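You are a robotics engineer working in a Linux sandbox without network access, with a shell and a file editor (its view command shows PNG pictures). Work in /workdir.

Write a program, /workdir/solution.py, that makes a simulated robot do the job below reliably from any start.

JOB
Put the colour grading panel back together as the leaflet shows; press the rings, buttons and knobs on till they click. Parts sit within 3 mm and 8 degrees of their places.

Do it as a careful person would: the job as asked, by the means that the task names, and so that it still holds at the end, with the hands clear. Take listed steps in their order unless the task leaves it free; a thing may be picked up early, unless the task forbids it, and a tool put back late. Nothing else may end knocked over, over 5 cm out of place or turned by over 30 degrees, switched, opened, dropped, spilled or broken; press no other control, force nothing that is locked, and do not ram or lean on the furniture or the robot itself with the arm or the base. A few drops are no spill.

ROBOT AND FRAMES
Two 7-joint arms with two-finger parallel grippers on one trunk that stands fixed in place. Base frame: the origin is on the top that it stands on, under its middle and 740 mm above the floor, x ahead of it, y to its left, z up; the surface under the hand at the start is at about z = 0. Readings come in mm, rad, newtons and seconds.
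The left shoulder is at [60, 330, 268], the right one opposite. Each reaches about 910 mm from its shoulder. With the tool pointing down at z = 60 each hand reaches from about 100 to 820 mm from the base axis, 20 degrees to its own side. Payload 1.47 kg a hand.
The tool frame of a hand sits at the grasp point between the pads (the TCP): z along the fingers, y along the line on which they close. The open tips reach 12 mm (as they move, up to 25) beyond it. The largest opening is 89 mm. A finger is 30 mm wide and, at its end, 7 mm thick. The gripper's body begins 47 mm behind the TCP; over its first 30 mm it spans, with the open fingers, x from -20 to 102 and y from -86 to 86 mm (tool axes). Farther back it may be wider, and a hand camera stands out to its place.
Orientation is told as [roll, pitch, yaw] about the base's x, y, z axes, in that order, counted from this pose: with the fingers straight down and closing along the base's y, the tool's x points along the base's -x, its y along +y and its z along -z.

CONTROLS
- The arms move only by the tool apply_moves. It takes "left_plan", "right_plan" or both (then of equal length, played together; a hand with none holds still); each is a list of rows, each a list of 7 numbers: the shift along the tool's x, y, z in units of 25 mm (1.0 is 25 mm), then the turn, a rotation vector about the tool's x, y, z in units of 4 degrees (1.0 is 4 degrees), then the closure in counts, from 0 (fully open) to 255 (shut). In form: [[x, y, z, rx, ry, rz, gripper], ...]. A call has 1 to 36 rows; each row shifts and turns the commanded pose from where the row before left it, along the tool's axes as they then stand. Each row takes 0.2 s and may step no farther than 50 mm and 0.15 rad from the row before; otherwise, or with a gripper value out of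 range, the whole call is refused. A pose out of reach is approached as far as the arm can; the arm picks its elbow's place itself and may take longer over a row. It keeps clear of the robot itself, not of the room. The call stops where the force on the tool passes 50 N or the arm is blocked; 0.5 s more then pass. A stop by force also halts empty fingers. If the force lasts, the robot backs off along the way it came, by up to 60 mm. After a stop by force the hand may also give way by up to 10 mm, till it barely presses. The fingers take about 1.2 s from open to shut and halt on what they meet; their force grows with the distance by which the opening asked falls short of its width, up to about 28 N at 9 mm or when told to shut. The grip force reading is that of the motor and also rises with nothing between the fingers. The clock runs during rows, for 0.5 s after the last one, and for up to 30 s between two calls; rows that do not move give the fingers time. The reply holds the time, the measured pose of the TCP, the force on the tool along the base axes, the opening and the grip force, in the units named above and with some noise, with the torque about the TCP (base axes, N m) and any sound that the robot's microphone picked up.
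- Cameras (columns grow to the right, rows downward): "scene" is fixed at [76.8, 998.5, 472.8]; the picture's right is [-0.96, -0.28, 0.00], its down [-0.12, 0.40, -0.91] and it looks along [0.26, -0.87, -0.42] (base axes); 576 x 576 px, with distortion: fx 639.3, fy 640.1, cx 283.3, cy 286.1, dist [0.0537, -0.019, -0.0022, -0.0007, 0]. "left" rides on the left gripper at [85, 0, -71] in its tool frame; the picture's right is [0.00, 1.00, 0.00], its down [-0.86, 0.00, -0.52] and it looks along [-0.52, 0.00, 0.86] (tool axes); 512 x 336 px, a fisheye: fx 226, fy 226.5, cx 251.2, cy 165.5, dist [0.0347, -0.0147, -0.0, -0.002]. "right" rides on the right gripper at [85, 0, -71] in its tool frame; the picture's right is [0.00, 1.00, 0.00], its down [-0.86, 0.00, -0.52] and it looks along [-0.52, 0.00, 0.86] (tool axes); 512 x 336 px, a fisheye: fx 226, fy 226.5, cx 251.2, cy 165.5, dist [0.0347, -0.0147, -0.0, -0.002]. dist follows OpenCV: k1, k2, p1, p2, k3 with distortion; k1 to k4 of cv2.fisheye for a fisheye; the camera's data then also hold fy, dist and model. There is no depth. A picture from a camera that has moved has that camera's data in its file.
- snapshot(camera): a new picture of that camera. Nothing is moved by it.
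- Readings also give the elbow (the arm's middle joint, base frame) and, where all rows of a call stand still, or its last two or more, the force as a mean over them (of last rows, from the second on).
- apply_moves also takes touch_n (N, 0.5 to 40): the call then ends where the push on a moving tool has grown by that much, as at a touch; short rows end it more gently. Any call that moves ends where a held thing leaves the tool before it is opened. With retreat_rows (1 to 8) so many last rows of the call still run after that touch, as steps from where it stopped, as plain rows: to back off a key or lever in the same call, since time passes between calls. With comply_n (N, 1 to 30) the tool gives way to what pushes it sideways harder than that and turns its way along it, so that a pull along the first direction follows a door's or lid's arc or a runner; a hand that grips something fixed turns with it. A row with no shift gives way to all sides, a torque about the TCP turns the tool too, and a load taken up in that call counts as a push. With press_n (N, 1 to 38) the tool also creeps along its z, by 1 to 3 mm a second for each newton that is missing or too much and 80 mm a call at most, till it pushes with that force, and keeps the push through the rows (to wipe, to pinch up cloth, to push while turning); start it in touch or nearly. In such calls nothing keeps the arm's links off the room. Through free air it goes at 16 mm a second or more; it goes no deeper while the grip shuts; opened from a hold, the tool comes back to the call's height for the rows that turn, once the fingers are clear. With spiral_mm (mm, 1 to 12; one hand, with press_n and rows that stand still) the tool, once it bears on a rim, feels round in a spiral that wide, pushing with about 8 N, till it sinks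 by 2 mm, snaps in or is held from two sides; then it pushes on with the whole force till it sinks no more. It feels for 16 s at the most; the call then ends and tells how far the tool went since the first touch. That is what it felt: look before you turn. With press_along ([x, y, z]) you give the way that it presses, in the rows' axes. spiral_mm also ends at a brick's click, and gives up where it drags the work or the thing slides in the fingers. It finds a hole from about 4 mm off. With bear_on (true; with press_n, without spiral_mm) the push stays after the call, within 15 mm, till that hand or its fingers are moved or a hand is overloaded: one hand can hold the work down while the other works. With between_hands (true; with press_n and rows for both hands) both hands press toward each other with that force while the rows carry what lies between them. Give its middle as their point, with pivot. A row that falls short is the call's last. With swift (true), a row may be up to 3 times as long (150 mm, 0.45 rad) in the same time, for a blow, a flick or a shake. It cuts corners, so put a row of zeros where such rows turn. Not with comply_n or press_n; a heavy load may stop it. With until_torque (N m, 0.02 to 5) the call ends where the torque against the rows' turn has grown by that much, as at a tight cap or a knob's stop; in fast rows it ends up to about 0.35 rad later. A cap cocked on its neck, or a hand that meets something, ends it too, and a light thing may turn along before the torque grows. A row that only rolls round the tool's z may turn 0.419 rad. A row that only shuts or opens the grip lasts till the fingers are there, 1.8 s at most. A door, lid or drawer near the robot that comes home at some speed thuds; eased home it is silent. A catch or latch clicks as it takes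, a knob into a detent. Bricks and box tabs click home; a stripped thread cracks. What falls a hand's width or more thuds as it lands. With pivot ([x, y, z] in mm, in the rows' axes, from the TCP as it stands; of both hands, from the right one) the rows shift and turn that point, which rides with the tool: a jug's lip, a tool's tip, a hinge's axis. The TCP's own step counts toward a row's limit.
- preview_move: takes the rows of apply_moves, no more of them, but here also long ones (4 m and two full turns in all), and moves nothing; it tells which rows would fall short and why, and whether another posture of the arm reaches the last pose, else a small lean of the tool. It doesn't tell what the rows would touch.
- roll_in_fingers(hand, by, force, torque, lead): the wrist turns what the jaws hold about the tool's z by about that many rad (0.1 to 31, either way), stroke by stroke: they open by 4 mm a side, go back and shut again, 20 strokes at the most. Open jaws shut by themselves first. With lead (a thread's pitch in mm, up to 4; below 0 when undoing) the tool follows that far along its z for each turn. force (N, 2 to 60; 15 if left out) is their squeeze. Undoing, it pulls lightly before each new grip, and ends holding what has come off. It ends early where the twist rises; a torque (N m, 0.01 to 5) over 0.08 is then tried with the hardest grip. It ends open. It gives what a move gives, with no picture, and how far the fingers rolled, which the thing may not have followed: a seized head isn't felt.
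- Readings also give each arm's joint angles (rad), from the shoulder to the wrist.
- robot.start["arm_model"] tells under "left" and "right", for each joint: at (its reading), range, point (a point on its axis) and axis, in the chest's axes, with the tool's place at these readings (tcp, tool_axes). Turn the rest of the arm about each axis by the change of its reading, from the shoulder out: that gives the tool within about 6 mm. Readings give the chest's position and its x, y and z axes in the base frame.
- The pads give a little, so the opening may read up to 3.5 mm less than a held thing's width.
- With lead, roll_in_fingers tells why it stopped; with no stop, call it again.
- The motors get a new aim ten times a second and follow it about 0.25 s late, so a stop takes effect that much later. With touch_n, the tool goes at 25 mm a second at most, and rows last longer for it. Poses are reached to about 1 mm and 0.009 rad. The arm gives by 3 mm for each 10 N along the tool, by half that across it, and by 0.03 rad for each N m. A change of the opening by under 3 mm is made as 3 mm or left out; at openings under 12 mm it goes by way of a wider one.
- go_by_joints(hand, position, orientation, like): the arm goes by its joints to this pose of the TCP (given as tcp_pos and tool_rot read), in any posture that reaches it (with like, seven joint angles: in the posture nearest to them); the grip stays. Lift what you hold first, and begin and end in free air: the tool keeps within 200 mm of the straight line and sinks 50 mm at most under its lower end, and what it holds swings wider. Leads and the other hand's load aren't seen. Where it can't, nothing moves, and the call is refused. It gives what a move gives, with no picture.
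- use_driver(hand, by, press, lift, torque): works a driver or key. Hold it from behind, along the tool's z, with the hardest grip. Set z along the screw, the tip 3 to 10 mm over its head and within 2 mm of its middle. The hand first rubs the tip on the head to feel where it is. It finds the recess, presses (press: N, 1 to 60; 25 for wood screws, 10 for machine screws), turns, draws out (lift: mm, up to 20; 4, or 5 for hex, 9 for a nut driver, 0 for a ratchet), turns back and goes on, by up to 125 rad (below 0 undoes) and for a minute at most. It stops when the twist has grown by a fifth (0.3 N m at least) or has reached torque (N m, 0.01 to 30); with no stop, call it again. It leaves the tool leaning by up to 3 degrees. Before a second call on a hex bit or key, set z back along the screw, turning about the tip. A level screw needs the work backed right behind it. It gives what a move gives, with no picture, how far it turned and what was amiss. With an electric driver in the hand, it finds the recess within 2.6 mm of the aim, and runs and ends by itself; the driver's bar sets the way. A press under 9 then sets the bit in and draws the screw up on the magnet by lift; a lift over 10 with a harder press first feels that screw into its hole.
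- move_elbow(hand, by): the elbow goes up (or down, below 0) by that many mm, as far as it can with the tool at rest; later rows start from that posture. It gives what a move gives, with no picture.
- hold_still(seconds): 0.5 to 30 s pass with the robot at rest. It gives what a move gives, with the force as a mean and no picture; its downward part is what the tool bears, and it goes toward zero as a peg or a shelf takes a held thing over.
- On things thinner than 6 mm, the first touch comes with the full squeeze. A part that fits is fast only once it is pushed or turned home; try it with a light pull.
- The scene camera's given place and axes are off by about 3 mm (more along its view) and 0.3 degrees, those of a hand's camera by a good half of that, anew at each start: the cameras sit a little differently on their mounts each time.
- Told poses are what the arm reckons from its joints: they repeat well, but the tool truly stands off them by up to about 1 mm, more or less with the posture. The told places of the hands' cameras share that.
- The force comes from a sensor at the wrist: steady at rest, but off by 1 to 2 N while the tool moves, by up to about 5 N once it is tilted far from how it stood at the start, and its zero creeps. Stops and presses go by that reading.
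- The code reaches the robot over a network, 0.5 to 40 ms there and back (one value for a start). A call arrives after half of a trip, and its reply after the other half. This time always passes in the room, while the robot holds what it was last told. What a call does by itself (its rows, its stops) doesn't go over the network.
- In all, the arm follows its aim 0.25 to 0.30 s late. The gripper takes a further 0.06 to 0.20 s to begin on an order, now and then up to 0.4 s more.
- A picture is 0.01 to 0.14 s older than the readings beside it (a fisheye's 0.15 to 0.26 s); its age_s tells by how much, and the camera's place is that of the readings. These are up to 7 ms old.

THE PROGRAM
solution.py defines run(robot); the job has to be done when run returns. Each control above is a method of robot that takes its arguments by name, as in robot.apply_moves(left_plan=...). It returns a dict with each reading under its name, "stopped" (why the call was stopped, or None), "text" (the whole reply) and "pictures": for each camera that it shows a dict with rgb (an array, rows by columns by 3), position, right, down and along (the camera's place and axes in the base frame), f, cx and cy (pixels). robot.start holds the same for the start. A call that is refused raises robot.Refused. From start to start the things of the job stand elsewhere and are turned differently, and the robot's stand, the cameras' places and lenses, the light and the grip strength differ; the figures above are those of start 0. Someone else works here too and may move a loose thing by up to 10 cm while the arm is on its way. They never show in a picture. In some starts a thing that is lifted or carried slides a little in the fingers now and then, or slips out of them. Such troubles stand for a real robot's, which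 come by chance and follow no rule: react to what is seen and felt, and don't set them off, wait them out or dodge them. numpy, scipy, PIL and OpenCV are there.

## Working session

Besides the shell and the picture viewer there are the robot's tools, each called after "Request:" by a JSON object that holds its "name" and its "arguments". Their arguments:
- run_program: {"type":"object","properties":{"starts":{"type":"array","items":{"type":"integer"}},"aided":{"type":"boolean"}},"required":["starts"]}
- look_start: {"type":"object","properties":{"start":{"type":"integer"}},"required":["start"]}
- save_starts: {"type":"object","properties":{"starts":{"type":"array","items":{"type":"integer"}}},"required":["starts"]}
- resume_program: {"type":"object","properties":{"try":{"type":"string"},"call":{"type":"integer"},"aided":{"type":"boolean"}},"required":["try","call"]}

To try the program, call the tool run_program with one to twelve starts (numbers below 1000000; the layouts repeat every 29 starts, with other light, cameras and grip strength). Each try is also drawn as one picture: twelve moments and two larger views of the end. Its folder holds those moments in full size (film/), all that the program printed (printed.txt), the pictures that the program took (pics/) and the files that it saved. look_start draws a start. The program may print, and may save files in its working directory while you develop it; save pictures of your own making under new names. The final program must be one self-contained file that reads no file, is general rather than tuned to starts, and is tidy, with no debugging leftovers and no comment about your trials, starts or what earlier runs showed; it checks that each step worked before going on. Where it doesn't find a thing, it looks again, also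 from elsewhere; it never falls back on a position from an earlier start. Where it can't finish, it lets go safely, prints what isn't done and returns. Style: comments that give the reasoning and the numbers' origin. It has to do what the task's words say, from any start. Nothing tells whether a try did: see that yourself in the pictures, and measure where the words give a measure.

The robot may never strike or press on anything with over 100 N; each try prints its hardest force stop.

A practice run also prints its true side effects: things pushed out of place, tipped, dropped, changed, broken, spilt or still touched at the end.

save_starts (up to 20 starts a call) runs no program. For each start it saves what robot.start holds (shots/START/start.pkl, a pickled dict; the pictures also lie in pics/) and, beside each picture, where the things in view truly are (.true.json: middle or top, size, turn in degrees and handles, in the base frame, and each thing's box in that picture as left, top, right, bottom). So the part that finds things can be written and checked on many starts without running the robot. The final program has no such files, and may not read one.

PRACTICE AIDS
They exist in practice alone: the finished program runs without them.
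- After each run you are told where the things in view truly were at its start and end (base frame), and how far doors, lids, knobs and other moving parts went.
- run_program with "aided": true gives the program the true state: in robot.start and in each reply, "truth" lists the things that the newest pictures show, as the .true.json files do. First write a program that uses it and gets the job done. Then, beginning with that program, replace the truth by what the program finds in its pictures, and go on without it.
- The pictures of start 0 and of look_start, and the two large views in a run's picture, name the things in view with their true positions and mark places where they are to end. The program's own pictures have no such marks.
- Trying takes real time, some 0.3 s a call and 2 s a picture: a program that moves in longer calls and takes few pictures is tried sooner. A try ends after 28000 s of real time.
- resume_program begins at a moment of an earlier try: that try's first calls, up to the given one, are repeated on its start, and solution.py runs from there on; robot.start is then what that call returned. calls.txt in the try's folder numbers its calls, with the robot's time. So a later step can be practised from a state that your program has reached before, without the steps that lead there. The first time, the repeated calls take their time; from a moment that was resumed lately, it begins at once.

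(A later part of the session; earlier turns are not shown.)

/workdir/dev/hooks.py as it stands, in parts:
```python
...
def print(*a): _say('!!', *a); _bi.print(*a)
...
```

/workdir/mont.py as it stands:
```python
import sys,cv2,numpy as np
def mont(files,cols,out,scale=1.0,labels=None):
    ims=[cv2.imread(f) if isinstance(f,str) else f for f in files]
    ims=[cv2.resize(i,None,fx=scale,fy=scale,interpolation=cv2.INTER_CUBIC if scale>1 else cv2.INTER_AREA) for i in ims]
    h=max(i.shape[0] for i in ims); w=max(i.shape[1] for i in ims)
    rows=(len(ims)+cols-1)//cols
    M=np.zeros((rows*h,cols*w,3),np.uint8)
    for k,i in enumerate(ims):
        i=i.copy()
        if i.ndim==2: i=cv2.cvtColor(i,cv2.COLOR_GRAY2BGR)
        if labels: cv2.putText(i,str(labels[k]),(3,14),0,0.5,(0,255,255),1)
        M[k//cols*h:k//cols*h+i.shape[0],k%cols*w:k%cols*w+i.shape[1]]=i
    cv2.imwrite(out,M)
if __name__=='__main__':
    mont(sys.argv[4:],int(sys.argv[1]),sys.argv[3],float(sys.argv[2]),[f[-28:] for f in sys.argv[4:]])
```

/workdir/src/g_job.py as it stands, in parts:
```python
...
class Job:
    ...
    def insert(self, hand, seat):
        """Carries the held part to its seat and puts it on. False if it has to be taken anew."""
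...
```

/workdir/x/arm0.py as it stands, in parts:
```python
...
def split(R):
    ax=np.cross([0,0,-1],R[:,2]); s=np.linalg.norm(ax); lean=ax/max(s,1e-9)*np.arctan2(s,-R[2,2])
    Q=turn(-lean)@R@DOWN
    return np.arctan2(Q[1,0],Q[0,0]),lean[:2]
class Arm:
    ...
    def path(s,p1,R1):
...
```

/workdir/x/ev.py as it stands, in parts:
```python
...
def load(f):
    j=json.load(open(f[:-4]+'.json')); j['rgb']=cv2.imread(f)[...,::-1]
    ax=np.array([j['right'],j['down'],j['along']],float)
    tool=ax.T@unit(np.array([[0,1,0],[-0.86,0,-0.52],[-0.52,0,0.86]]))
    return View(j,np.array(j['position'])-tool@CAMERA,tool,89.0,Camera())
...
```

View /workdir/v/a.png

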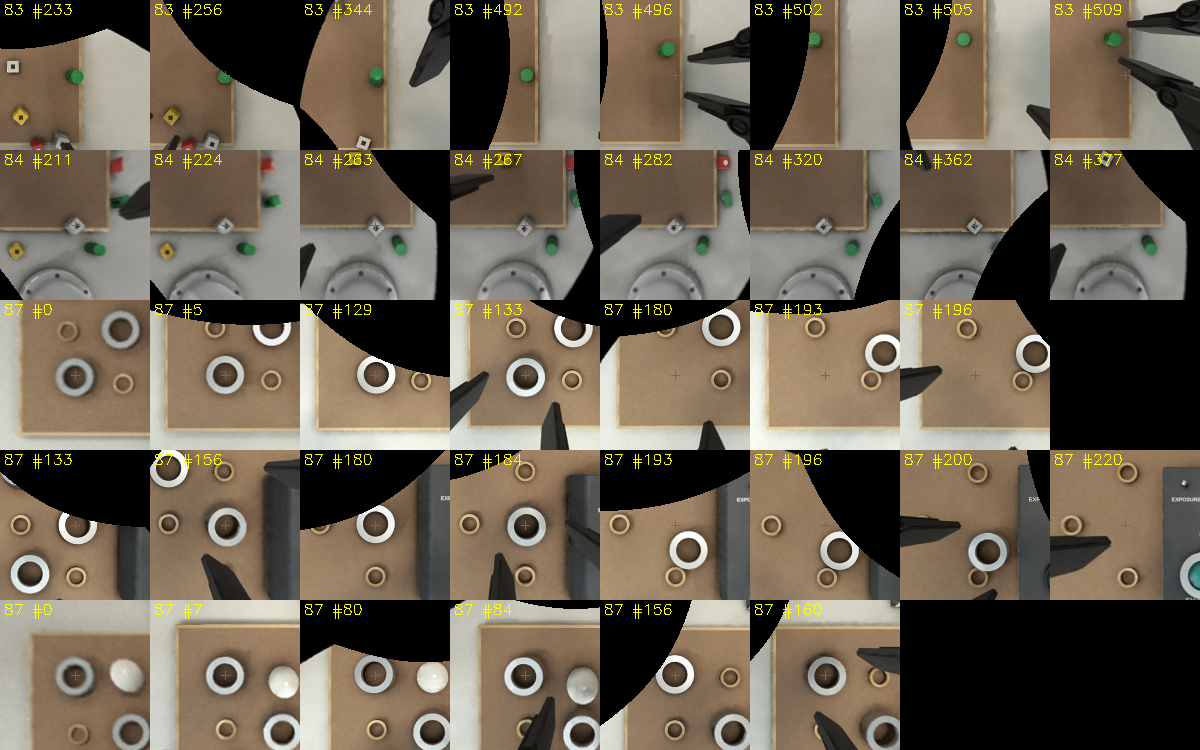

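Request:
{"name": "run_program", "arguments": {"starts": [94,95,96,97,98,99,100,101,102,103,104,105]}}

```text
start 94: the program ran to its end; ended at 1097 s after 822 calls; force stops 0; side effects: none; picture: runs/032_start94/film.png
truly, at the start (base frame, mm): grading panel middle [340.0, 50.0, 33.0], turned -90.0 degrees; teal trackball middle [192.0, 191.0, 32.0], turned -79.0 degrees; white trackball middle [445.0, 295.0, 33.0], turned -90.0 degrees; orange trackball middle [275.0, 295.0, 33.0], turned -90.0 degrees; trackball ring middle [311.0, 381.0, 17.0], turned -84.0 degrees; trackball ring middle [360.0, 295.0, 17.0], turned -90.0 degrees; trackball ring middle [450.0, 385.0, 17.0], turned -90.0 degrees; silver panel knob middle [542.0, -254.0, 13.0], turned 170.0 degrees; silver panel knob middle [360.0, -187.0, 19.0], turned -136.0 degrees; red panel knob middle [489.0, -395.0, 10.0], turned -177.0 degrees; green panel knob middle [256.0, -266.0, 19.0], turned -124.0 degrees; blue panel knob middle [399.0, -397.0, 10.0], turned -179.0 degrees; silver panel knob middle [407.0, -202.0, 19.0], turned -46.0 degrees; white panel button middle [298.0, -151.0, 16.0], turned -143.0 degrees; yellow panel button middle [201.0, -266.0, 16.0], turned 88.0 degrees; red panel button middle [286.0, -362.0, 16.0], turned 50.0 degrees
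truly, at the end (base frame, mm): grading panel middle [339.0, 48.0, 33.0], turned -90.0 degrees; teal trackball middle [294.0, 164.0, 42.0], turned -100.0 degrees; white trackball middle [294.0, 48.0, 42.0], turned -151.0 degrees; orange trackball middle [293.0, -66.0, 42.0], turned -19.0 degrees; trackball ring middle [293.0, 48.0, 51.0], turned -84.0 degrees; trackball ring middle [294.0, 163.0, 51.0], turned -130.0 degrees; trackball ring middle [293.0, -67.0, 51.0], turned -151.0 degrees; silver panel knob middle [410.0, -92.0, 53.0], turned -50.0 degrees; silver panel knob middle [412.0, 132.0, 53.0], turned -96.0 degrees; red panel knob middle [411.0, 76.0, 53.0], turned 170.0 degrees; green panel knob middle [411.0, 20.0, 53.0], turned 149.0 degrees; blue panel knob middle [411.0, -36.0, 53.0], turned 136.0 degrees; silver panel knob middle [412.0, 188.0, 53.0], turned 114.0 degrees; white panel button middle [362.0, 160.0, 51.0], turned -90.0 degrees; yellow panel button middle [362.0, 104.0, 51.0], turned 180.0 degrees; red panel button middle [361.0, 48.0, 51.0], turned 90.0 degrees
green knob: the green knob has slipped out of the fingers
blue knob: the blue knob has slipped out of the fingers
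silver knob: the silver knob has slipped out of the fingers
The panel is put together.

start 95: the program ran to its end; ended at 737 s after 507 calls; force stops 0; side effects: none; picture: runs/032_start95/film.png
truly, at the start (base frame, mm): grading panel middle [340.0, 100.0, 33.0], turned -90.0 degrees; teal trackball middle [360.0, 435.0, 33.0], turned -90.0 degrees; white trackball middle [445.0, 345.0, 33.0], turned -90.0 degrees; orange trackball middle [275.0, 345.0, 33.0], turned -90.0 degrees; trackball ring middle [270.0, 435.0, 17.0], turned -90.0 degrees; trackball ring middle [360.0, 345.0, 17.0], turned -90.0 degrees; trackball ring middle [450.0, 435.0, 17.0], turned -90.0 degrees; silver panel knob middle [424.0, -131.0, 19.0], turned 55.0 degrees; silver panel knob middle [350.0, -150.0, 19.0], turned -155.0 degrees; red panel knob middle [365.0, -277.0, 19.0], turned 88.0 degrees; green panel knob middle [204.0, -282.0, 19.0], turned -130.0 degrees; blue panel knob middle [495.0, -241.0, 19.0], turned 175.0 degrees; silver panel knob middle [463.0, -317.0, 19.0], turned -36.0 degrees; white panel button middle [183.0, -209.0, 12.0], turned 60.0 degrees; yellow panel button middle [234.0, -196.0, 16.0], turned 23.0 degrees; red panel button middle [235.0, -344.0, 6.0], turned -88.0 degrees
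truly, at the end (base frame, mm): grading panel middle [340.0, 99.0, 33.0], turned -90.0 degrees; teal trackball middle [294.0, 215.0, 42.0], turned -131.0 degrees; white trackball middle [294.0, 99.0, 42.0], turned -130.0 degrees; orange trackball middle [293.0, -15.0, 42.0], turned -38.0 degrees; trackball ring middle [294.0, 100.0, 51.0], turned -30.0 degrees; trackball ring middle [295.0, 215.0, 51.0], turned -151.0 degrees; trackball ring middle [293.0, -15.0, 51.0], turned -150.0 degrees; silver panel knob middle [412.0, 183.0, 53.0], turned 95.0 degrees; silver panel knob middle [413.0, 239.0, 53.0], turned 3.0 degrees; red panel knob middle [412.0, 127.0, 53.0], turned 148.0 degrees; green panel knob middle [412.0, 71.0, 53.0], turned -66.0 degrees; blue panel knob middle [412.0, 15.0, 53.0], turned -145.0 degrees; silver panel knob middle [411.0, -41.0, 53.0], turned 24.0 degrees; white panel button middle [361.0, -13.0, 51.0], turned 0.0 degrees; yellow panel button middle [362.0, 155.0, 51.0], turned 89.0 degrees; red panel button middle [362.0, 99.0, 51.0], turned 180.0 degrees
The panel is put together.

start 96: the program ran to its end; ended at 764 s after 509 calls; force stops 0; side effects: none; picture: runs/032_start96/film.png
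truly, at the start (base frame, mm): grading panel middle [359.0, 151.0, 33.0], turned 97.0 degrees; teal trackball middle [234.0, 484.0, 32.0], turned 56.0 degrees; white trackball middle [396.0, 392.0, 33.0], turned -91.0 degrees; orange trackball middle [172.0, 252.0, 32.0], turned 63.0 degrees; trackball ring middle [126.0, 168.0, 14.0], turned -91.0 degrees; trackball ring middle [311.0, 393.0, 17.0], turned -91.0 degrees; trackball ring middle [403.0, 482.0, 17.0], turned -91.0 degrees; silver panel knob middle [440.0, -175.0, 19.0], turned -90.0 degrees; silver panel knob middle [377.0, -140.0, 19.0], turned -84.0 degrees; red panel knob middle [284.0, -214.0, 19.0], turned -92.0 degrees; green panel knob middle [162.0, -205.0, 19.0], turned 166.0 degrees; blue panel knob middle [392.0, -262.0, 19.0], turned -112.0 degrees; silver panel knob middle [314.0, -151.0, 19.0], turned 23.0 degrees; white panel button middle [158.0, -98.0, 16.0], turned 164.0 degrees; yellow panel button middle [234.0, -146.0, 16.0], turned -40.0 degrees; red panel button middle [136.0, -55.0, 16.0], turned -79.0 degrees
truly, at the end (base frame, mm): grading panel middle [357.0, 147.0, 33.0], turned 97.0 degrees; teal trackball middle [415.0, 38.0, 42.0], turned -40.0 degrees; white trackball middle [403.0, 152.0, 42.0], turned -130.0 degrees; orange trackball middle [389.0, 267.0, 42.0], turned 41.0 degrees; trackball ring middle [389.0, 267.0, 51.0], turned -124.0 degrees; trackball ring middle [402.0, 152.0, 51.0], turned -130.0 degrees; trackball ring middle [416.0, 38.0, 51.0], turned -154.0 degrees; silver panel knob middle [269.0, 278.0, 53.0], turned -108.0 degrees; silver panel knob middle [295.0, 56.0, 53.0], turned -25.0 degrees; red panel knob middle [288.0, 111.0, 53.0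], turned -33.0 degrees; green panel knob middle [282.0, 167.0, 53.0], turned 78.0 degrees; blue panel knob middle [276.0, 222.0, 53.0], turned -32.0 degrees; silver panel knob middle [301.0, 0.0, 53.0], turned 42.0 degrees; white panel button middle [322.0, 256.0, 51.0], turned -173.0 degrees; yellow panel button middle [341.0, 89.0, 51.0], turned -84.0 degrees; red panel button middle [335.0, 145.0, 51.0], turned -83.0 degrees
silver ring: the silver ring has slipped out of the fingers
red button: the red button is no longer where it was
The panel is put together.

start 97: the program ran to its end; ended at 706 s after 473 calls; force stops 0; side effects: none; picture: runs/032_start97/film.png
truly, at the start (base frame, mm): grading panel middle [411.0, 196.0, 33.0], turned 83.0 degrees; teal trackball middle [360.0, 535.0, 33.0], turned -90.0 degrees; white trackball middle [445.0, 445.0, 33.0], turned -90.0 degrees; orange trackball middle [197.0, 426.0, 32.0], turned -34.0 degrees; trackball ring middle [222.0, 323.0, 17.0], turned -146.0 degrees; trackball ring middle [360.0, 445.0, 17.0], turned -90.0 degrees; trackball ring middle [450.0, 535.0, 17.0], turned -90.0 degrees; silver panel knob middle [442.0, -38.0, 19.0], turned 3.0 degrees; silver panel knob middle [415.0, -81.0, 19.0], turned 163.0 degrees; red panel knob middle [514.0, -48.0, 19.0], turned -152.0 degrees; green panel knob middle [172.0, -140.0, 10.0], turned -89.0 degrees; blue panel knob middle [337.0, -119.0, 19.0], turned 6.0 degrees; silver panel knob middle [509.0, -115.0, 19.0], turned 100.0 degrees; white panel button middle [199.0, -23.0, 16.0], turned 103.0 degrees; yellow panel button middle [183.0, -73.0, 12.0], turned -151.0 degrees; red panel button middle [303.0, -206.0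, 16.0], turned -138.0 degrees
truly, at the end (base frame, mm): grading panel middle [410.0, 194.0, 33.0], turned 84.0 degrees; teal trackball middle [443.0, 75.0, 42.0], turned 150.0 degrees; white trackball middle [456.0, 189.0, 42.0], turned -110.0 degrees; orange trackball middle [469.0, 303.0, 42.0], turned -114.0 degrees; trackball ring middle [456.0, 189.0, 51.0], turned 134.0 degrees; trackball ring middle [468.0, 303.0, 51.0], turned -150.0 degrees; trackball ring middle [444.0, 74.0, 51.0], turned -170.0 degrees; silver panel knob middle [324.0, 62.0, 53.0], turned 24.0 degrees; silver panel knob middle [330.0, 118.0, 53.0], turned -157.0 degrees; red panel knob middle [336.0, 174.0, 53.0], turned -127.0 degrees; green panel knob middle [342.0, 229.0, 53.0], turned -8.0 degrees; blue panel knob middle [348.0, 285.0, 53.0], turned 66.0 degrees; silver panel knob middle [354.0, 341.0, 53.0], turned 119.0 degrees; white panel button middle [376.0, 85.0, 51.0], turned 84.0 degrees; yellow panel button middle [382.0, 140.0, 51.0], turned 84.0 degrees; red panel button middle [388.0, 196.0, 51.0], turned -95.0 degrees
The panel is put together.

start 98: the program ran to its end; ended at 713 s after 456 calls; force stops 0; side effects: none; picture: runs/032_start98/film.png
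truly, at the start (base frame, mm): grading panel middle [335.0, 133.0, 32.0], turned 0.0 degrees; teal trackball middle [360.0, 435.0, 33.0], turned -90.0 degrees; white trackball middle [445.0, 345.0, 33.0], turned -90.0 degrees; orange trackball middle [246.0, 312.0, 32.0], turned 1.0 degrees; trackball ring middle [270.0, 435.0, 17.0], turned -90.0 degrees; trackball ring middle [360.0, 345.0, 17.0], turned -90.0 degrees; trackball ring middle [450.0, 435.0, 17.0], turned -90.0 degrees; silver panel knob middle [378.0, -345.0, 10.0], turned -2.0 degrees; silver panel knob middle [494.0, -187.0, 19.0], turned -53.0 degrees; red panel knob middle [437.0, -306.0, 19.0], turned 66.0 degrees; green panel knob middle [166.0, -233.0, 9.0], turned 168.0 degrees; blue panel knob middle [516.0, -134.0, 19.0], turned -46.0 degrees; silver panel knob middle [341.0, -313.0, 19.0], turned -20.0 degrees; white panel button middle [275.0, -302.0, 16.0], turned 28.0 degrees; yellow panel button middle [117.0, -136.0, 6.0], turned -175.0 degrees; red panel button middle [162.0, -128.0, 6.0], turned -36.0 degrees
truly, at the end (base frame, mm): grading panel middle [332.0, 126.0, 32.0], turned 0.0 degrees; teal trackball middle [217.0, 80.0, 40.0], turned 20.0 degrees; white trackball middle [331.0, 80.0, 41.0], turned -140.0 degrees; orange trackball middle [446.0, 80.0, 42.0], turned 29.0 degrees; trackball ring middle [217.0, 80.0, 49.0], turned -169.0 degrees; trackball ring middle [447.0, 80.0, 51.0], turned -132.0 degrees; trackball ring middle [332.0, 80.0, 50.0], turned -107.0 degrees; silver panel knob middle [472.0, 198.0, 53.0], turned 100.0 degrees; silver panel knob middle [192.0, 198.0, 51.0], turned -134.0 degrees; red panel knob middle [304.0, 198.0, 52.0], turned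 105.0 degrees; green panel knob middle [360.0, 198.0, 52.0], turned 166.0 degrees; blue panel knob middle [416.0, 198.0, 53.0], turned -26.0 degrees; silver panel knob middle [248.0, 198.0, 51.0], turned -1.0 degrees; white panel button middle [444.0, 148.0, 50.0], turned 180.0 degrees; yellow panel button middle [276.0, 148.0, 49.0], turned 90.0 degrees; red panel button middle [332.0, 148.0, 50.0], turned -90.0 degrees
The panel is put together.

start 99: the program ran to its end; ended at 673 s after 473 calls; force stops 0; side effects: none; picture: runs/032_start99/film.png
truly, at the start (base frame, mm): grading panel middle [353.0, 86.0, 33.0], turned -87.0 degrees; teal trackball middle [360.0, 435.0, 33.0], turned -90.0 degrees; white trackball middle [445.0, 345.0, 33.0], turned -90.0 degrees; orange trackball middle [190.0, 230.0, 32.0], turned -2.0 degrees; trackball ring middle [281.0, 447.0, 17.0], turned 49.0 degrees; trackball ring middle [360.0, 345.0, 17.0], turned -90.0 degrees; trackball ring middle [450.0, 435.0, 17.0], turned -90.0 degrees; silver panel knob middle [527.0, -235.0, 19.0], turned -18.0 degrees; silver panel knob middle [373.0, -120.0, 19.0], turned 38.0 degrees; red panel knob middle [395.0, -174.0, 19.0], turned 56.0 degrees; green panel knob middle [307.0, -283.0, 19.0], turned -33.0 degrees; blue panel knob middle [378.0, -262.0, 19.0], turned 44.0 degrees; silver panel knob middle [512.0, -298.0, 19.0], turned -28.0 degrees; white panel button middle [250.0, -307.0, 16.0], turned 127.0 degrees; yellow panel button middle [281.0, -143.0, 16.0], turned 38.0 degrees; red panel button middle [199.0, -269.0, 16.0], turned 72.0 degrees
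truly, at the end (base frame, mm): grading panel middle [353.0, 85.0, 33.0], turned -87.0 degrees; teal trackball middle [301.0, 198.0, 42.0], turned -152.0 degrees; white trackball middle [307.0, 83.0, 42.0], turned -70.0 degrees; orange trackball middle [312.0, -32.0, 42.0], turned 38.0 degrees; trackball ring middle [313.0, -32.0, 51.0], turned 107.0 degrees; trackball ring middle [301.0, 198.0, 51.0], turned -130.0 degrees; trackball ring middle [307.0, 83.0, 51.0], turned -150.0 degrees; silver panel knob middle [432.0, -51.0, 53.0], turned 42.0 degrees; silver panel knob middle [420.0, 173.0, 53.0], turned 147.0 degrees; red panel knob middle [423.0, 117.0, 53.0], turned 95.0 degrees; green panel knob middle [426.0, 61.0, 53.0], turned 7.0 degrees; blue panel knob middle [429.0, 5.0, 53.0], turned 83.0 degrees; silver panel knob middle [417.0, 229.0, 53.0], turned 173.0 degrees; white panel button middle [380.0, -26.0, 51.0], turned -177.0 degrees; yellow panel button middle [372.0, 142.0, 51.0], turned 93.0 degrees; red panel button middle [375.0, 86.0, 51.0], turned 93.0 degrees
silver knob: the silver knob meets something on its seat
The panel is put together.

start 100: the program ran to its end; ended at 751 s after 500 calls; force stops 0; side effects: none; picture: runs/032_start100/film.png
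truly, at the start (base frame, mm): grading panel middle [340.0, 100.0, 33.0], turned -90.0 degrees; teal trackball middle [360.0, 435.0, 33.0], turned -90.0 degrees; white trackball middle [445.0, 345.0, 33.0], turned -90.0 degrees; orange trackball middle [275.0, 345.0, 33.0], turned -90.0 degrees; trackball ring middle [270.0, 435.0, 17.0], turned -90.0 degrees; trackball ring middle [360.0, 345.0, 17.0], turned -90.0 degrees; trackball ring middle [453.0, 423.0, 17.0], turned -176.0 degrees; silver panel knob middle [505.0, -309.0, 19.0], turned -9.0 degrees; silver panel knob middle [423.0, -193.0, 19.0], turned -168.0 degrees; red panel knob middle [477.0, -250.0, 19.0], turned 84.0 degrees; green panel knob middle [274.0, -231.0, 19.0], turned -33.0 degrees; blue panel knob middle [505.0, -167.0, 19.0], turned -156.0 degrees; silver panel knob middle [370.0, -261.0, 19.0], turned 57.0 degrees; white panel button middle [184.0, -293.0, 13.0], turned 127.0 degrees; yellow panel button middle [224.0, -305.0, 16.0], turned -177.0 degrees; red panel button middle [138.0, -230.0, 6.0], turned 161.0 degrees
truly, at the end (base frame, mm): grading panel middle [338.0, 100.0, 33.0], turned -91.0 degrees; teal trackball middle [295.0, 216.0, 42.0], turned -151.0 degrees; white trackball middle [293.0, 101.0, 42.0], turned -70.0 degrees; orange trackball middle [290.0, -14.0, 42.0], turned -97.0 degrees; trackball ring middle [292.0, 101.0, 51.0], turned -9.0 degrees; trackball ring middle [294.0, 216.0, 51.0], turned -130.0 degrees; trackball ring middle [290.0, -14.0, 51.0], turned 122.0 degrees; silver panel knob middle [408.0, -41.0, 53.0], turned 139.0 degrees; silver panel knob middle [412.0, 183.0, 53.0], turned -109.0 degrees; red panel knob middle [411.0, 127.0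, 53.0], turned 144.0 degrees; green panel knob middle [410.0, 71.0, 53.0], turned 6.0 degrees; blue panel knob middle [409.0, 15.0, 53.0], turned -96.0 degrees; silver panel knob middle [413.0, 239.0, 53.0], turned -163.0 degrees; white panel button middle [359.0, -12.0, 51.0], turned 89.0 degrees; yellow panel button middle [361.0, 156.0, 51.0], turned 89.0 degrees; red panel button middle [360.0, 100.0, 51.0], turned 89.0 degrees
white button: the white button wasn't between the fingers
silver knob: the silver knob has slipped out of the fingers
The panel is put together.

start 101: the program ran to its end; ended at 668 s after 459 calls; force stops 0; side effects: none; picture: runs/032_start101/film.png
truly, at the start (base frame, mm): grading panel middle [340.0, 0.0, 33.0], turned -90.0 degrees; teal trackball middle [208.0, 229.0, 32.0], turned -142.0 degrees; white trackball middle [445.0, 245.0, 33.0], turned -90.0 degrees; orange trackball middle [275.0, 245.0, 33.0], turned -90.0 degrees; trackball ring middle [286.0, 324.0, 17.0], turned -162.0 degrees; trackball ring middle [360.0, 245.0, 17.0], turned -90.0 degrees; trackball ring middle [404.0, 351.0, 17.0], turned 86.0 degrees; silver panel knob middle [393.0, -257.0, 19.0], turned 103.0 degrees; silver panel knob middle [357.0, -402.0, 19.0], turned -22.0 degrees; red panel knob middle [506.0, -242.0, 19.0], turned 110.0 degrees; green panel knob middle [175.0, -402.0, 9.0], turned 2.0 degrees; blue panel knob middle [331.0, -234.0, 19.0], turned -150.0 degrees; silver panel knob middle [460.0, -357.0, 19.0], turned -66.0 degrees; white panel button middle [296.0, -328.0, 16.0], turned -167.0 degrees; yellow panel button middle [154.0, -462.0, 6.0], turned 17.0 degrees; red panel button middle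 [219.0, -382.0, 16.0], turned 111.0 degrees
truly, at the end (base frame, mm): grading panel middle [338.0, -3.0, 33.0], turned -91.0 degrees; teal trackball middle [295.0, 112.0, 42.0], turned -143.0 degrees; white trackball middle [292.0, -3.0, 42.0], turned -129.0 degrees; orange trackball middle [291.0, -117.0, 42.0], turned -26.0 degrees; trackball ring middle [292.0, -2.0, 51.0], turned 116.0 degrees; trackball ring middle [294.0, 113.0, 51.0], turned -151.0 degrees; trackball ring middle [290.0, -117.0, 51.0], turned 24.0 degrees; silver panel knob middle [412.0, 80.0, 53.0], turned 142.0 degrees; silver panel knob middle [408.0, -144.0, 53.0], turned 58.0 degrees; red panel knob middle [411.0, 24.0, 53.0], turned 149.0 degrees; green panel knob middle [410.0, -32.0, 53.0], turned 101.0 degrees; blue panel knob middle [409.0, -88.0, 53.0], turned -110.0 degrees; silver panel knob middle [413.0, 136.0, 53.0], turned 114.0 degrees; white panel button middle [362.0, 109.0, 51.0], turned 89.0 degrees; yellow panel button middle [361.0, 53.0, 51.0], turned 89.0 degrees; red panel button middle [360.0, -3.0, 51.0], turned 179.0 degrees
The panel is put together.

start 102: the program ran to its end; ended at 813 s after 544 calls; force stops 0; side effects: none; picture: runs/032_start102/film.png
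truly, at the start (base frame, mm): grading panel middle [340.0, 200.0, 33.0], turned -90.0 degrees; teal trackball middle [360.0, 535.0, 33.0], turned -90.0 degrees; white trackball middle [445.0, 445.0, 33.0], turned -90.0 degrees; orange trackball middle [275.0, 445.0, 33.0], turned -90.0 degrees; trackball ring middle [270.0, 535.0, 17.0], turned -90.0 degrees; trackball ring middle [360.0, 445.0, 17.0], turned -90.0 degrees; trackball ring middle [459.0, 549.0, 17.0], turned -42.0 degrees; silver panel knob middle [517.0, -120.0, 19.0], turned 16.0 degrees; silver panel knob middle [474.0, -176.0, 19.0], turned 174.0 degrees; red panel knob middle [505.0, -70.0, 19.0], turned -100.0 degrees; green panel knob middle [252.0, -83.0, 19.0], turned 117.0 degrees; blue panel knob middle [373.0, -178.0, 19.0], turned -102.0 degrees; silver panel knob middle [444.0, -129.0, 19.0], turned 49.0 degrees; white panel button middle [316.0, -239.0, 10.0], turned -154.0 degrees; yellow panel button middle [66.0, -149.0, 6.0], turned -89.0 degrees; red panel button middle [239.0, -121.0, 16.0], turned -86.0 degrees
truly, at the end (base frame, mm): grading panel middle [339.0, 199.0, 33.0], turned -90.0 degrees; teal trackball middle [293.0, 315.0, 42.0], turned -149.0 degrees; white trackball middle [293.0, 199.0, 42.0], turned -110.0 degrees; orange trackball middle [294.0, 84.0, 42.0], turned -2.0 degrees; trackball ring middle [293.0, 199.0, 51.0], turned 170.0 degrees; trackball ring middle [292.0, 314.0, 51.0], turned -150.0 degrees; trackball ring middle [294.0, 84.0, 51.0], turned -61.0 degrees; silver panel knob middle [412.0, 60.0, 53.0], turned 96.0 degrees; silver panel knob middle [410.0, 340.0, 53.0], turned 165.0 degrees; red panel knob middle [411.0, 228.0, 53.0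], turned 40.0 degrees; green panel knob middle [411.0, 172.0, 53.0], turned -28.0 degrees; blue panel knob middle [411.0, 116.0, 53.0], turned -81.0 degrees; silver panel knob middle [411.0, 284.0, 53.0], turned 90.0 degrees; white panel button middle [362.0, 88.0, 51.0], turned -90.0 degrees; yellow panel button middle [361.0, 256.0, 51.0], turned 90.0 degrees; red panel button middle [361.0, 200.0, 51.0], turned -180.0 degrees
green knob: the green knob has slipped out of the fingers
The panel is put together.

start 103: the program ran to its end; ended at 830 s after 536 calls; force stops 0; side effects: none; picture: runs/032_start103/film.png
truly, at the start (base frame, mm): grading panel middle [290.0, 100.0, 33.0], turned -90.0 degrees; teal trackball middle [310.0, 435.0, 33.0], turned -90.0 degrees; white trackball middle [395.0, 345.0, 33.0], turned -90.0 degrees; orange trackball middle [209.0, 315.0, 32.0], turned 90.0 degrees; trackball ring middle [220.0, 435.0, 17.0], turned -90.0 degrees; trackball ring middle [310.0, 345.0, 17.0], turned -90.0 degrees; trackball ring middle [400.0, 435.0, 17.0], turned -90.0 degrees; silver panel knob middle [373.0, -319.0, 19.0], turned 150.0 degrees; silver panel knob middle [440.0, -283.0, 19.0], turned -106.0 degrees; red panel knob middle [424.0, -165.0, 19.0], turned -161.0 degrees; green panel knob middle [164.0, -341.0, 9.0], turned -69.0 degrees; blue panel knob middle [299.0, -285.0, 19.0], turned -36.0 degrees; silver panel knob middle [279.0, -152.0, 19.0], turned 141.0 degrees; white panel button middle [223.0, -200.0, 16.0], turned -74.0 degrees; yellow panel button middle [238.0, -280.0, 16.0], turned 114.0 degrees; red panel button middle [155.0, -208.0, 16.0], turned -103.0 degrees
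truly, at the end (base frame, mm): grading panel middle [289.0, 95.0, 33.0], turned -91.0 degrees; teal trackball middle [245.0, 211.0, 42.0], turned -170.0 degrees; white trackball middle [244.0, 96.0, 42.0], turned -114.0 degrees; orange trackball middle [243.0, -19.0, 42.0], turned 139.0 degrees; trackball ring middle [242.0, -19.0, 51.0], turned -121.0 degrees; trackball ring middle [245.0, 211.0, 51.0], turned -171.0 degrees; trackball ring middle [243.0, 96.0, 51.0], turned -111.0 degrees; silver panel knob middle [360.0, -46.0, 53.0], turned -150.0 degrees; silver panel knob middle [363.0, 178.0, 53.0], turned -46.0 degrees; red panel knob middle [362.0, 122.0, 53.0], turned -121.0 degrees; green panel knob middle [361.0, 66.0, 53.0], turned 70.0 degrees; blue panel knob middle [360.0, 10.0, 53.0], turned 4.0 degrees; silver panel knob middle [363.0, 234.0, 53.0], turned -37.0 degrees; white panel button middle [313.0, 207.0, 51.0], turned -91.0 degrees; yellow panel button middle [312.0, 151.0, 51.0], turned 90.0 degrees; red panel button middle [311.0, 95.0, 51.0], turned 179.0 degrees
white button: the right hand finds no way there
green knob: the green knob is no longer where it was
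The panel is put together.

start 104: the program ran to its end; ended at 707 s after 485 calls; force stops 0; side effects: none; picture: runs/032_start104/film.png
truly, at the start (base frame, mm): grading panel middle [340.0, 100.0, 33.0], turned -90.0 degrees; teal trackball middle [360.0, 435.0, 33.0], turned -90.0 degrees; white trackball middle [445.0, 345.0, 33.0], turned -90.0 degrees; orange trackball middle [275.0, 345.0, 33.0], turned -90.0 degrees; trackball ring middle [270.0, 435.0, 17.0], turned -90.0 degrees; trackball ring middle [360.0, 345.0, 17.0], turned -90.0 degrees; trackball ring middle [443.0, 448.0, 17.0], turned 29.0 degrees; silver panel knob middle [466.0, -121.0, 19.0], turned 72.0 degrees; silver panel knob middle [337.0, -344.0, 10.0], turned -4.0 degrees; red panel knob middle [387.0, -275.0, 19.0], turned -91.0 degrees; green panel knob middle [165.0, -118.0, 10.0], turned 91.0 degrees; blue panel knob middle [499.0, -272.0, 19.0], turned 74.0 degrees; silver panel knob middle [508.0, -171.0, 19.0], turned -47.0 degrees; white panel button middle [242.0, -304.0, 16.0], turned -29.0 degrees; yellow panel button middle [305.0, -206.0, 16.0], turned -94.0 degrees; red panel button middle [265.0, -171.0, 16.0], turned 108.0 degrees
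truly, at the end (base frame, mm): grading panel middle [338.0, 99.0, 33.0], turned -91.0 degrees; teal trackball middle [294.0, 215.0, 42.0], turned -130.0 degrees; white trackball middle [292.0, 99.0, 42.0], turned -114.0 degrees; orange trackball middle [290.0, -16.0, 42.0], turned -76.0 degrees; trackball ring middle [292.0, 99.0, 51.0], turned -29.0 degrees; trackball ring middle [294.0, 214.0, 51.0], turned -130.0 degrees; trackball ring middle [290.0, -16.0, 51.0], turned -32.0 degrees; silver panel knob middle [411.0, 181.0, 53.0], turned 111.0 degrees; silver panel knob middle [407.0, -43.0, 53.0], turned -75.0 degrees; red panel knob middle [410.0, 125.0, 53.0], turned -32.0 degrees; green panel knob middle [409.0, 69.0, 53.0], turned 22.0 degrees; blue panel knob middle [408.0, 13.0, 53.0], turned 114.0 degrees; silver panel knob middle [412.0, 237.0, 53.0], turned 112.0 degrees; white panel button middle [362.0, 210.0, 51.0], turned -1.0 degrees; yellow panel button middle [361.0, 154.0, 51.0], turned -91.0 degrees; red panel button middle [360.0, 98.0, 51.0], turned 89.0 degrees
The panel is put together.

start 105: the program ran to its end; ended at 719 s after 481 calls; force stops 0; side effects: none; picture: runs/032_start105/film.png
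truly, at the start (base frame, mm): grading panel middle [340.0, 100.0, 33.0], turned -90.0 degrees; teal trackball middle [360.0, 435.0, 33.0], turned -90.0 degrees; white trackball middle [445.0, 345.0, 33.0], turned -90.0 degrees; orange trackball middle [237.0, 324.0, 32.0], turned -40.0 degrees; trackball ring middle [270.0, 435.0, 17.0], turned -90.0 degrees; trackball ring middle [360.0, 345.0, 17.0], turned -90.0 degrees; trackball ring middle [183.0, 232.0, 15.0], turned -104.0 degrees; silver panel knob middle [480.0, -154.0, 19.0], turned -152.0 degrees; silver panel knob middle [522.0, -223.0, 19.0], turned -57.0 degrees; red panel knob middle [527.0, -139.0, 19.0], turned -133.0 degrees; green panel knob middle [270.0, -351.0, 9.0], turned 60.0 degrees; blue panel knob middle [446.0, -233.0, 19.0], turned 99.0 degrees; silver panel knob middle [368.0, -231.0, 19.0], turned -43.0 degrees; white panel button middle [185.0, -330.0, 10.0], turned 158.0 degrees; yellow panel button middle [219.0, -274.0, 16.0], turned -171.0 degrees; red panel button middle [136.0, -199.0, 6.0], turned -126.0 degrees
truly, at the end (base frame, mm): grading panel middle [339.0, 98.0, 33.0], turned -91.0 degrees; teal trackball middle [294.0, 214.0, 42.0], turned -131.0 degrees; white trackball middle [294.0, 99.0, 42.0], turned -102.0 degrees; orange trackball middle [293.0, -17.0, 42.0], turned -22.0 degrees; trackball ring middle [292.0, -16.0, 51.0], turned -89.0 degrees; trackball ring middle [294.0, 214.0, 51.0], turned -130.0 degrees; trackball ring middle [293.0, 99.0, 51.0], turned -140.0 degrees; silver panel knob middle [413.0, 237.0, 53.0], turned 7.0 degrees; silver panel knob middle [410.0, -43.0, 53.0], turned 23.0 degrees; red panel knob middle [411.0, 125.0,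 53.0], turned -74.0 degrees; green panel knob middle [411.0, 69.0, 53.0], turned 119.0 degrees; blue panel knob middle [410.0, 13.0, 53.0], turned 139.0 degrees; silver panel knob middle [412.0, 181.0, 53.0], turned -4.0 degrees; white panel button middle [360.0, -14.0, 51.0], turned 179.0 degrees; yellow panel button middle [362.0, 154.0, 51.0], turned 89.0 degrees; red panel button middle [361.0, 98.0, 51.0], turned -91.0 degrees
The panel is put together.
```

```bash
cd /workdir
python3 x/ends.py 032; cp v/a.png v/b.png; python3 - <<'EOF'
import re
for s in (94,99):
    L=[l.split() for l in open(f'/workdir/runs/032_start{s}/calls.txt')]
    snaps=[(int(l[0]),float(l[1])) for l in L if len(l)>3 and l[3]=='snapshot']
    print(s,len(L),[f'{n}@{t:.0f}' for n,t in snaps if t>420])
EOF
```

```text
94 822 ['286@425', '290@430', '301@447', '305@450', '311@459', '319@470', '322@472', '328@481', '332@486', '336@489', '342@500', '350@517', '354@520', '360@530', '368@544', '371@548', '375@551', '386@569', '390@571', '396@582', '404@600', '408@602', '420@622', '423@626', '426@627', '430@631', '441@648', '444@650', '448@653', '459@668', '462@670', '466@673', '477@687', '480@689', '484@691', '495@706', '498@708', '502@710', '513@724', '516@725', '520@728', '531@741', '534@743', '538@745', '549@759', '552@761', '556@763', '567@778', '570@780', '574@782', '585@796', '588@798', '592@800', '603@814', '606@816', '610@819', '621@833', '624@834', '628@837', '639@851', '642@852', '646@855', '657@869', '660@871', '664@877', '675@897', '679@899', '685@909', '693@928', '696@929', '700@931', '714@948', '717@950', '720@953', '724@954', '738@978', '742@980', '748@992', '756@1004', '759@1006', '763@1010', '777@1033', '781@1035', '793@1051', '796@1053', '800@1055', '806@1065', '814@1082', '817@1084',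 '821@1093']
99 473 ['305@433', '308@434', '311@436', '315@442', '319@445', '325@456', '333@475', '337@478', '347@502', '360@524', '364@532', '368@533', '374@544', '382@557', '386@559', '392@568', '400@582', '404@584', '410@594', '418@607', '422@610', '428@620', '436@632', '439@634', '443@635', '449@644', '460@664', '463@666', '466@667', '469@668', '472@669']
```

View /workdir/v/b.png

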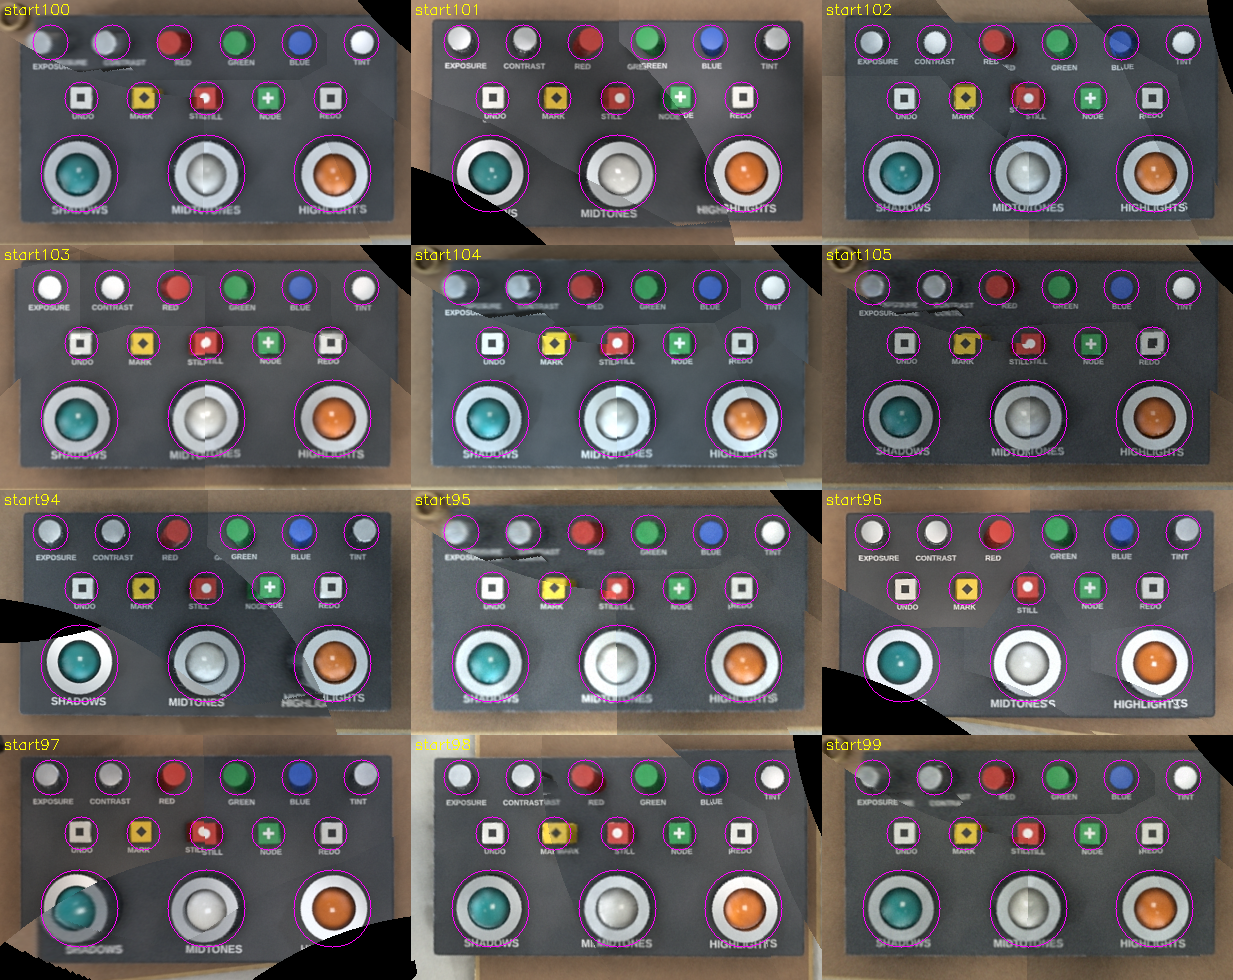

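```bash
cd /workdir; python3 - <<'EOF'
import sys,glob,cv2,json,numpy as np
sys.path.insert(0,'.')
from mont import mont
d='runs/032_start94/pics/'
ns=[408,420,423,426,430,441,444,448,459,462,466,477,480,484,621,624,628,639,642,646,657,660,664,675]
ims=[]
for n in ns:
    f=glob.glob(d+f'{n}_*.png')[0]; ims.append(cv2.imread(f)[20:250,140:370])
mont(ims,6,'v/a.png',1.0,ns)
for n in (441,444,448,459,462,466):
    j=json.load(open(glob.glob(d+f'{n}_*.json')[0])); print(n,j['position'],j['along'])
EOF
```

```text
Traceback (most recent call last):
  File "<stdin>", line 8, in <module>
IndexError: list index out of range
```

View /workdir/v/a.png

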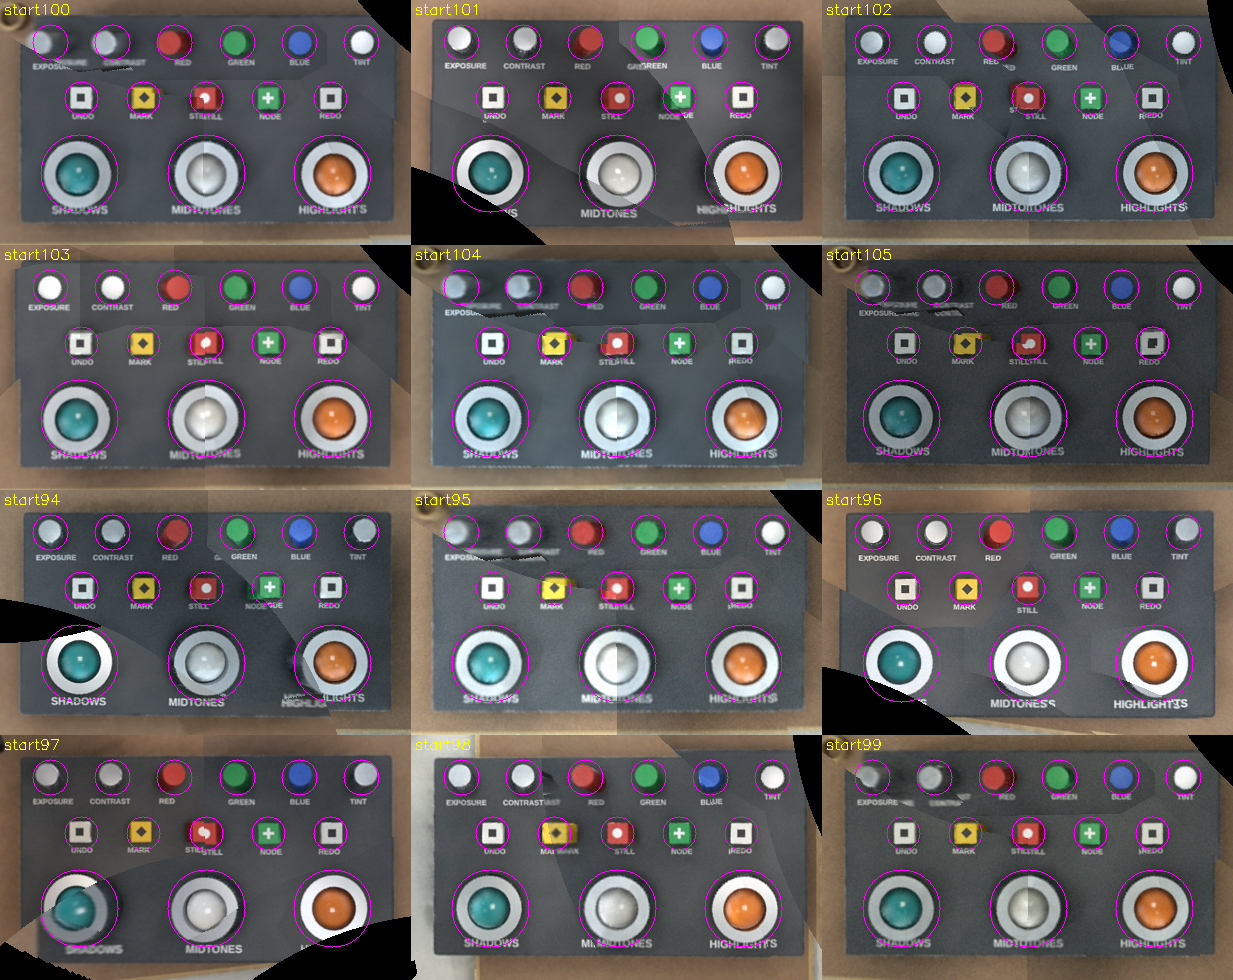

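```bash
cd /workdir; cat > x/snaps.py <<'EOF'
"""Hand pictures of a try by call number: snaps.py RUN_startN n n n ..."""
import sys,glob,cv2,json,numpy as np
sys.path.insert(0,'/workdir')
from mont import mont
d='/workdir/runs/'+sys.argv[1]
L=[l.split() for l in open(d+'/calls.txt')]
calls=[int(l[0]) for l in L if len(l)>3 and l[3]=='snapshot']
fs=[f for f in sorted(glob.glob(d+'/pics/*.png'),key=lambda f:int(f.split('/')[-1].split('_')[0])) if not f.split('/')[-1].startswith('000')]
assert len(fs)==len(calls),(len(fs),len(calls))
by=dict(zip(calls,fs)); ns=list(map(int,sys.argv[2:]))
mont([cv2.imread(by[n])[20:250,140:370] for n in ns],6,'/workdir/v/a.png',1.0,ns)
for n in ns[:9]:
    j=json.load(open(by[n][:-4]+'.json')); print(n,by[n][-12:],j['position'],j['along'])
EOF
python3 x/snaps.py 032_start94 408 420 423 426 430 441 444 448 459 462 466 477 621 624 628 639 642 646 657 660 664 675 679 685
```

```text
408 53_right.png [270.6, -349.8, 156.0] [-0.0927, 0.5066, -0.8572]
420 65_right.png [341.0, -116.4, 220.9] [-0.359, -0.37, -0.8569]
423 68_right.png [209.6, -143.3, 163.3] [0.375, -0.3632, -0.8529]
426 72_right.png [287.1, -38.3, 165.7] [0.3735, -0.3571, -0.8561]
430 76_right.png [259.4, -75.3, 157.9] [-0.3057, -0.4159, -0.8565]
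441 87_right.png [307.7, -202.2, 164.3] [-0.0016, -0.5214, -0.8533]
444 90_right.png [419.5, -135.3, 164.6] [-0.1833, -0.613, -0.7685]
448 94_right.png [381.1, -161.4, 158.6] [-0.4459, -0.2572, -0.8573]
459 06_right.png [328.2, -202.9, 165.2] [-0.2605, -0.4489, -0.8547]
```

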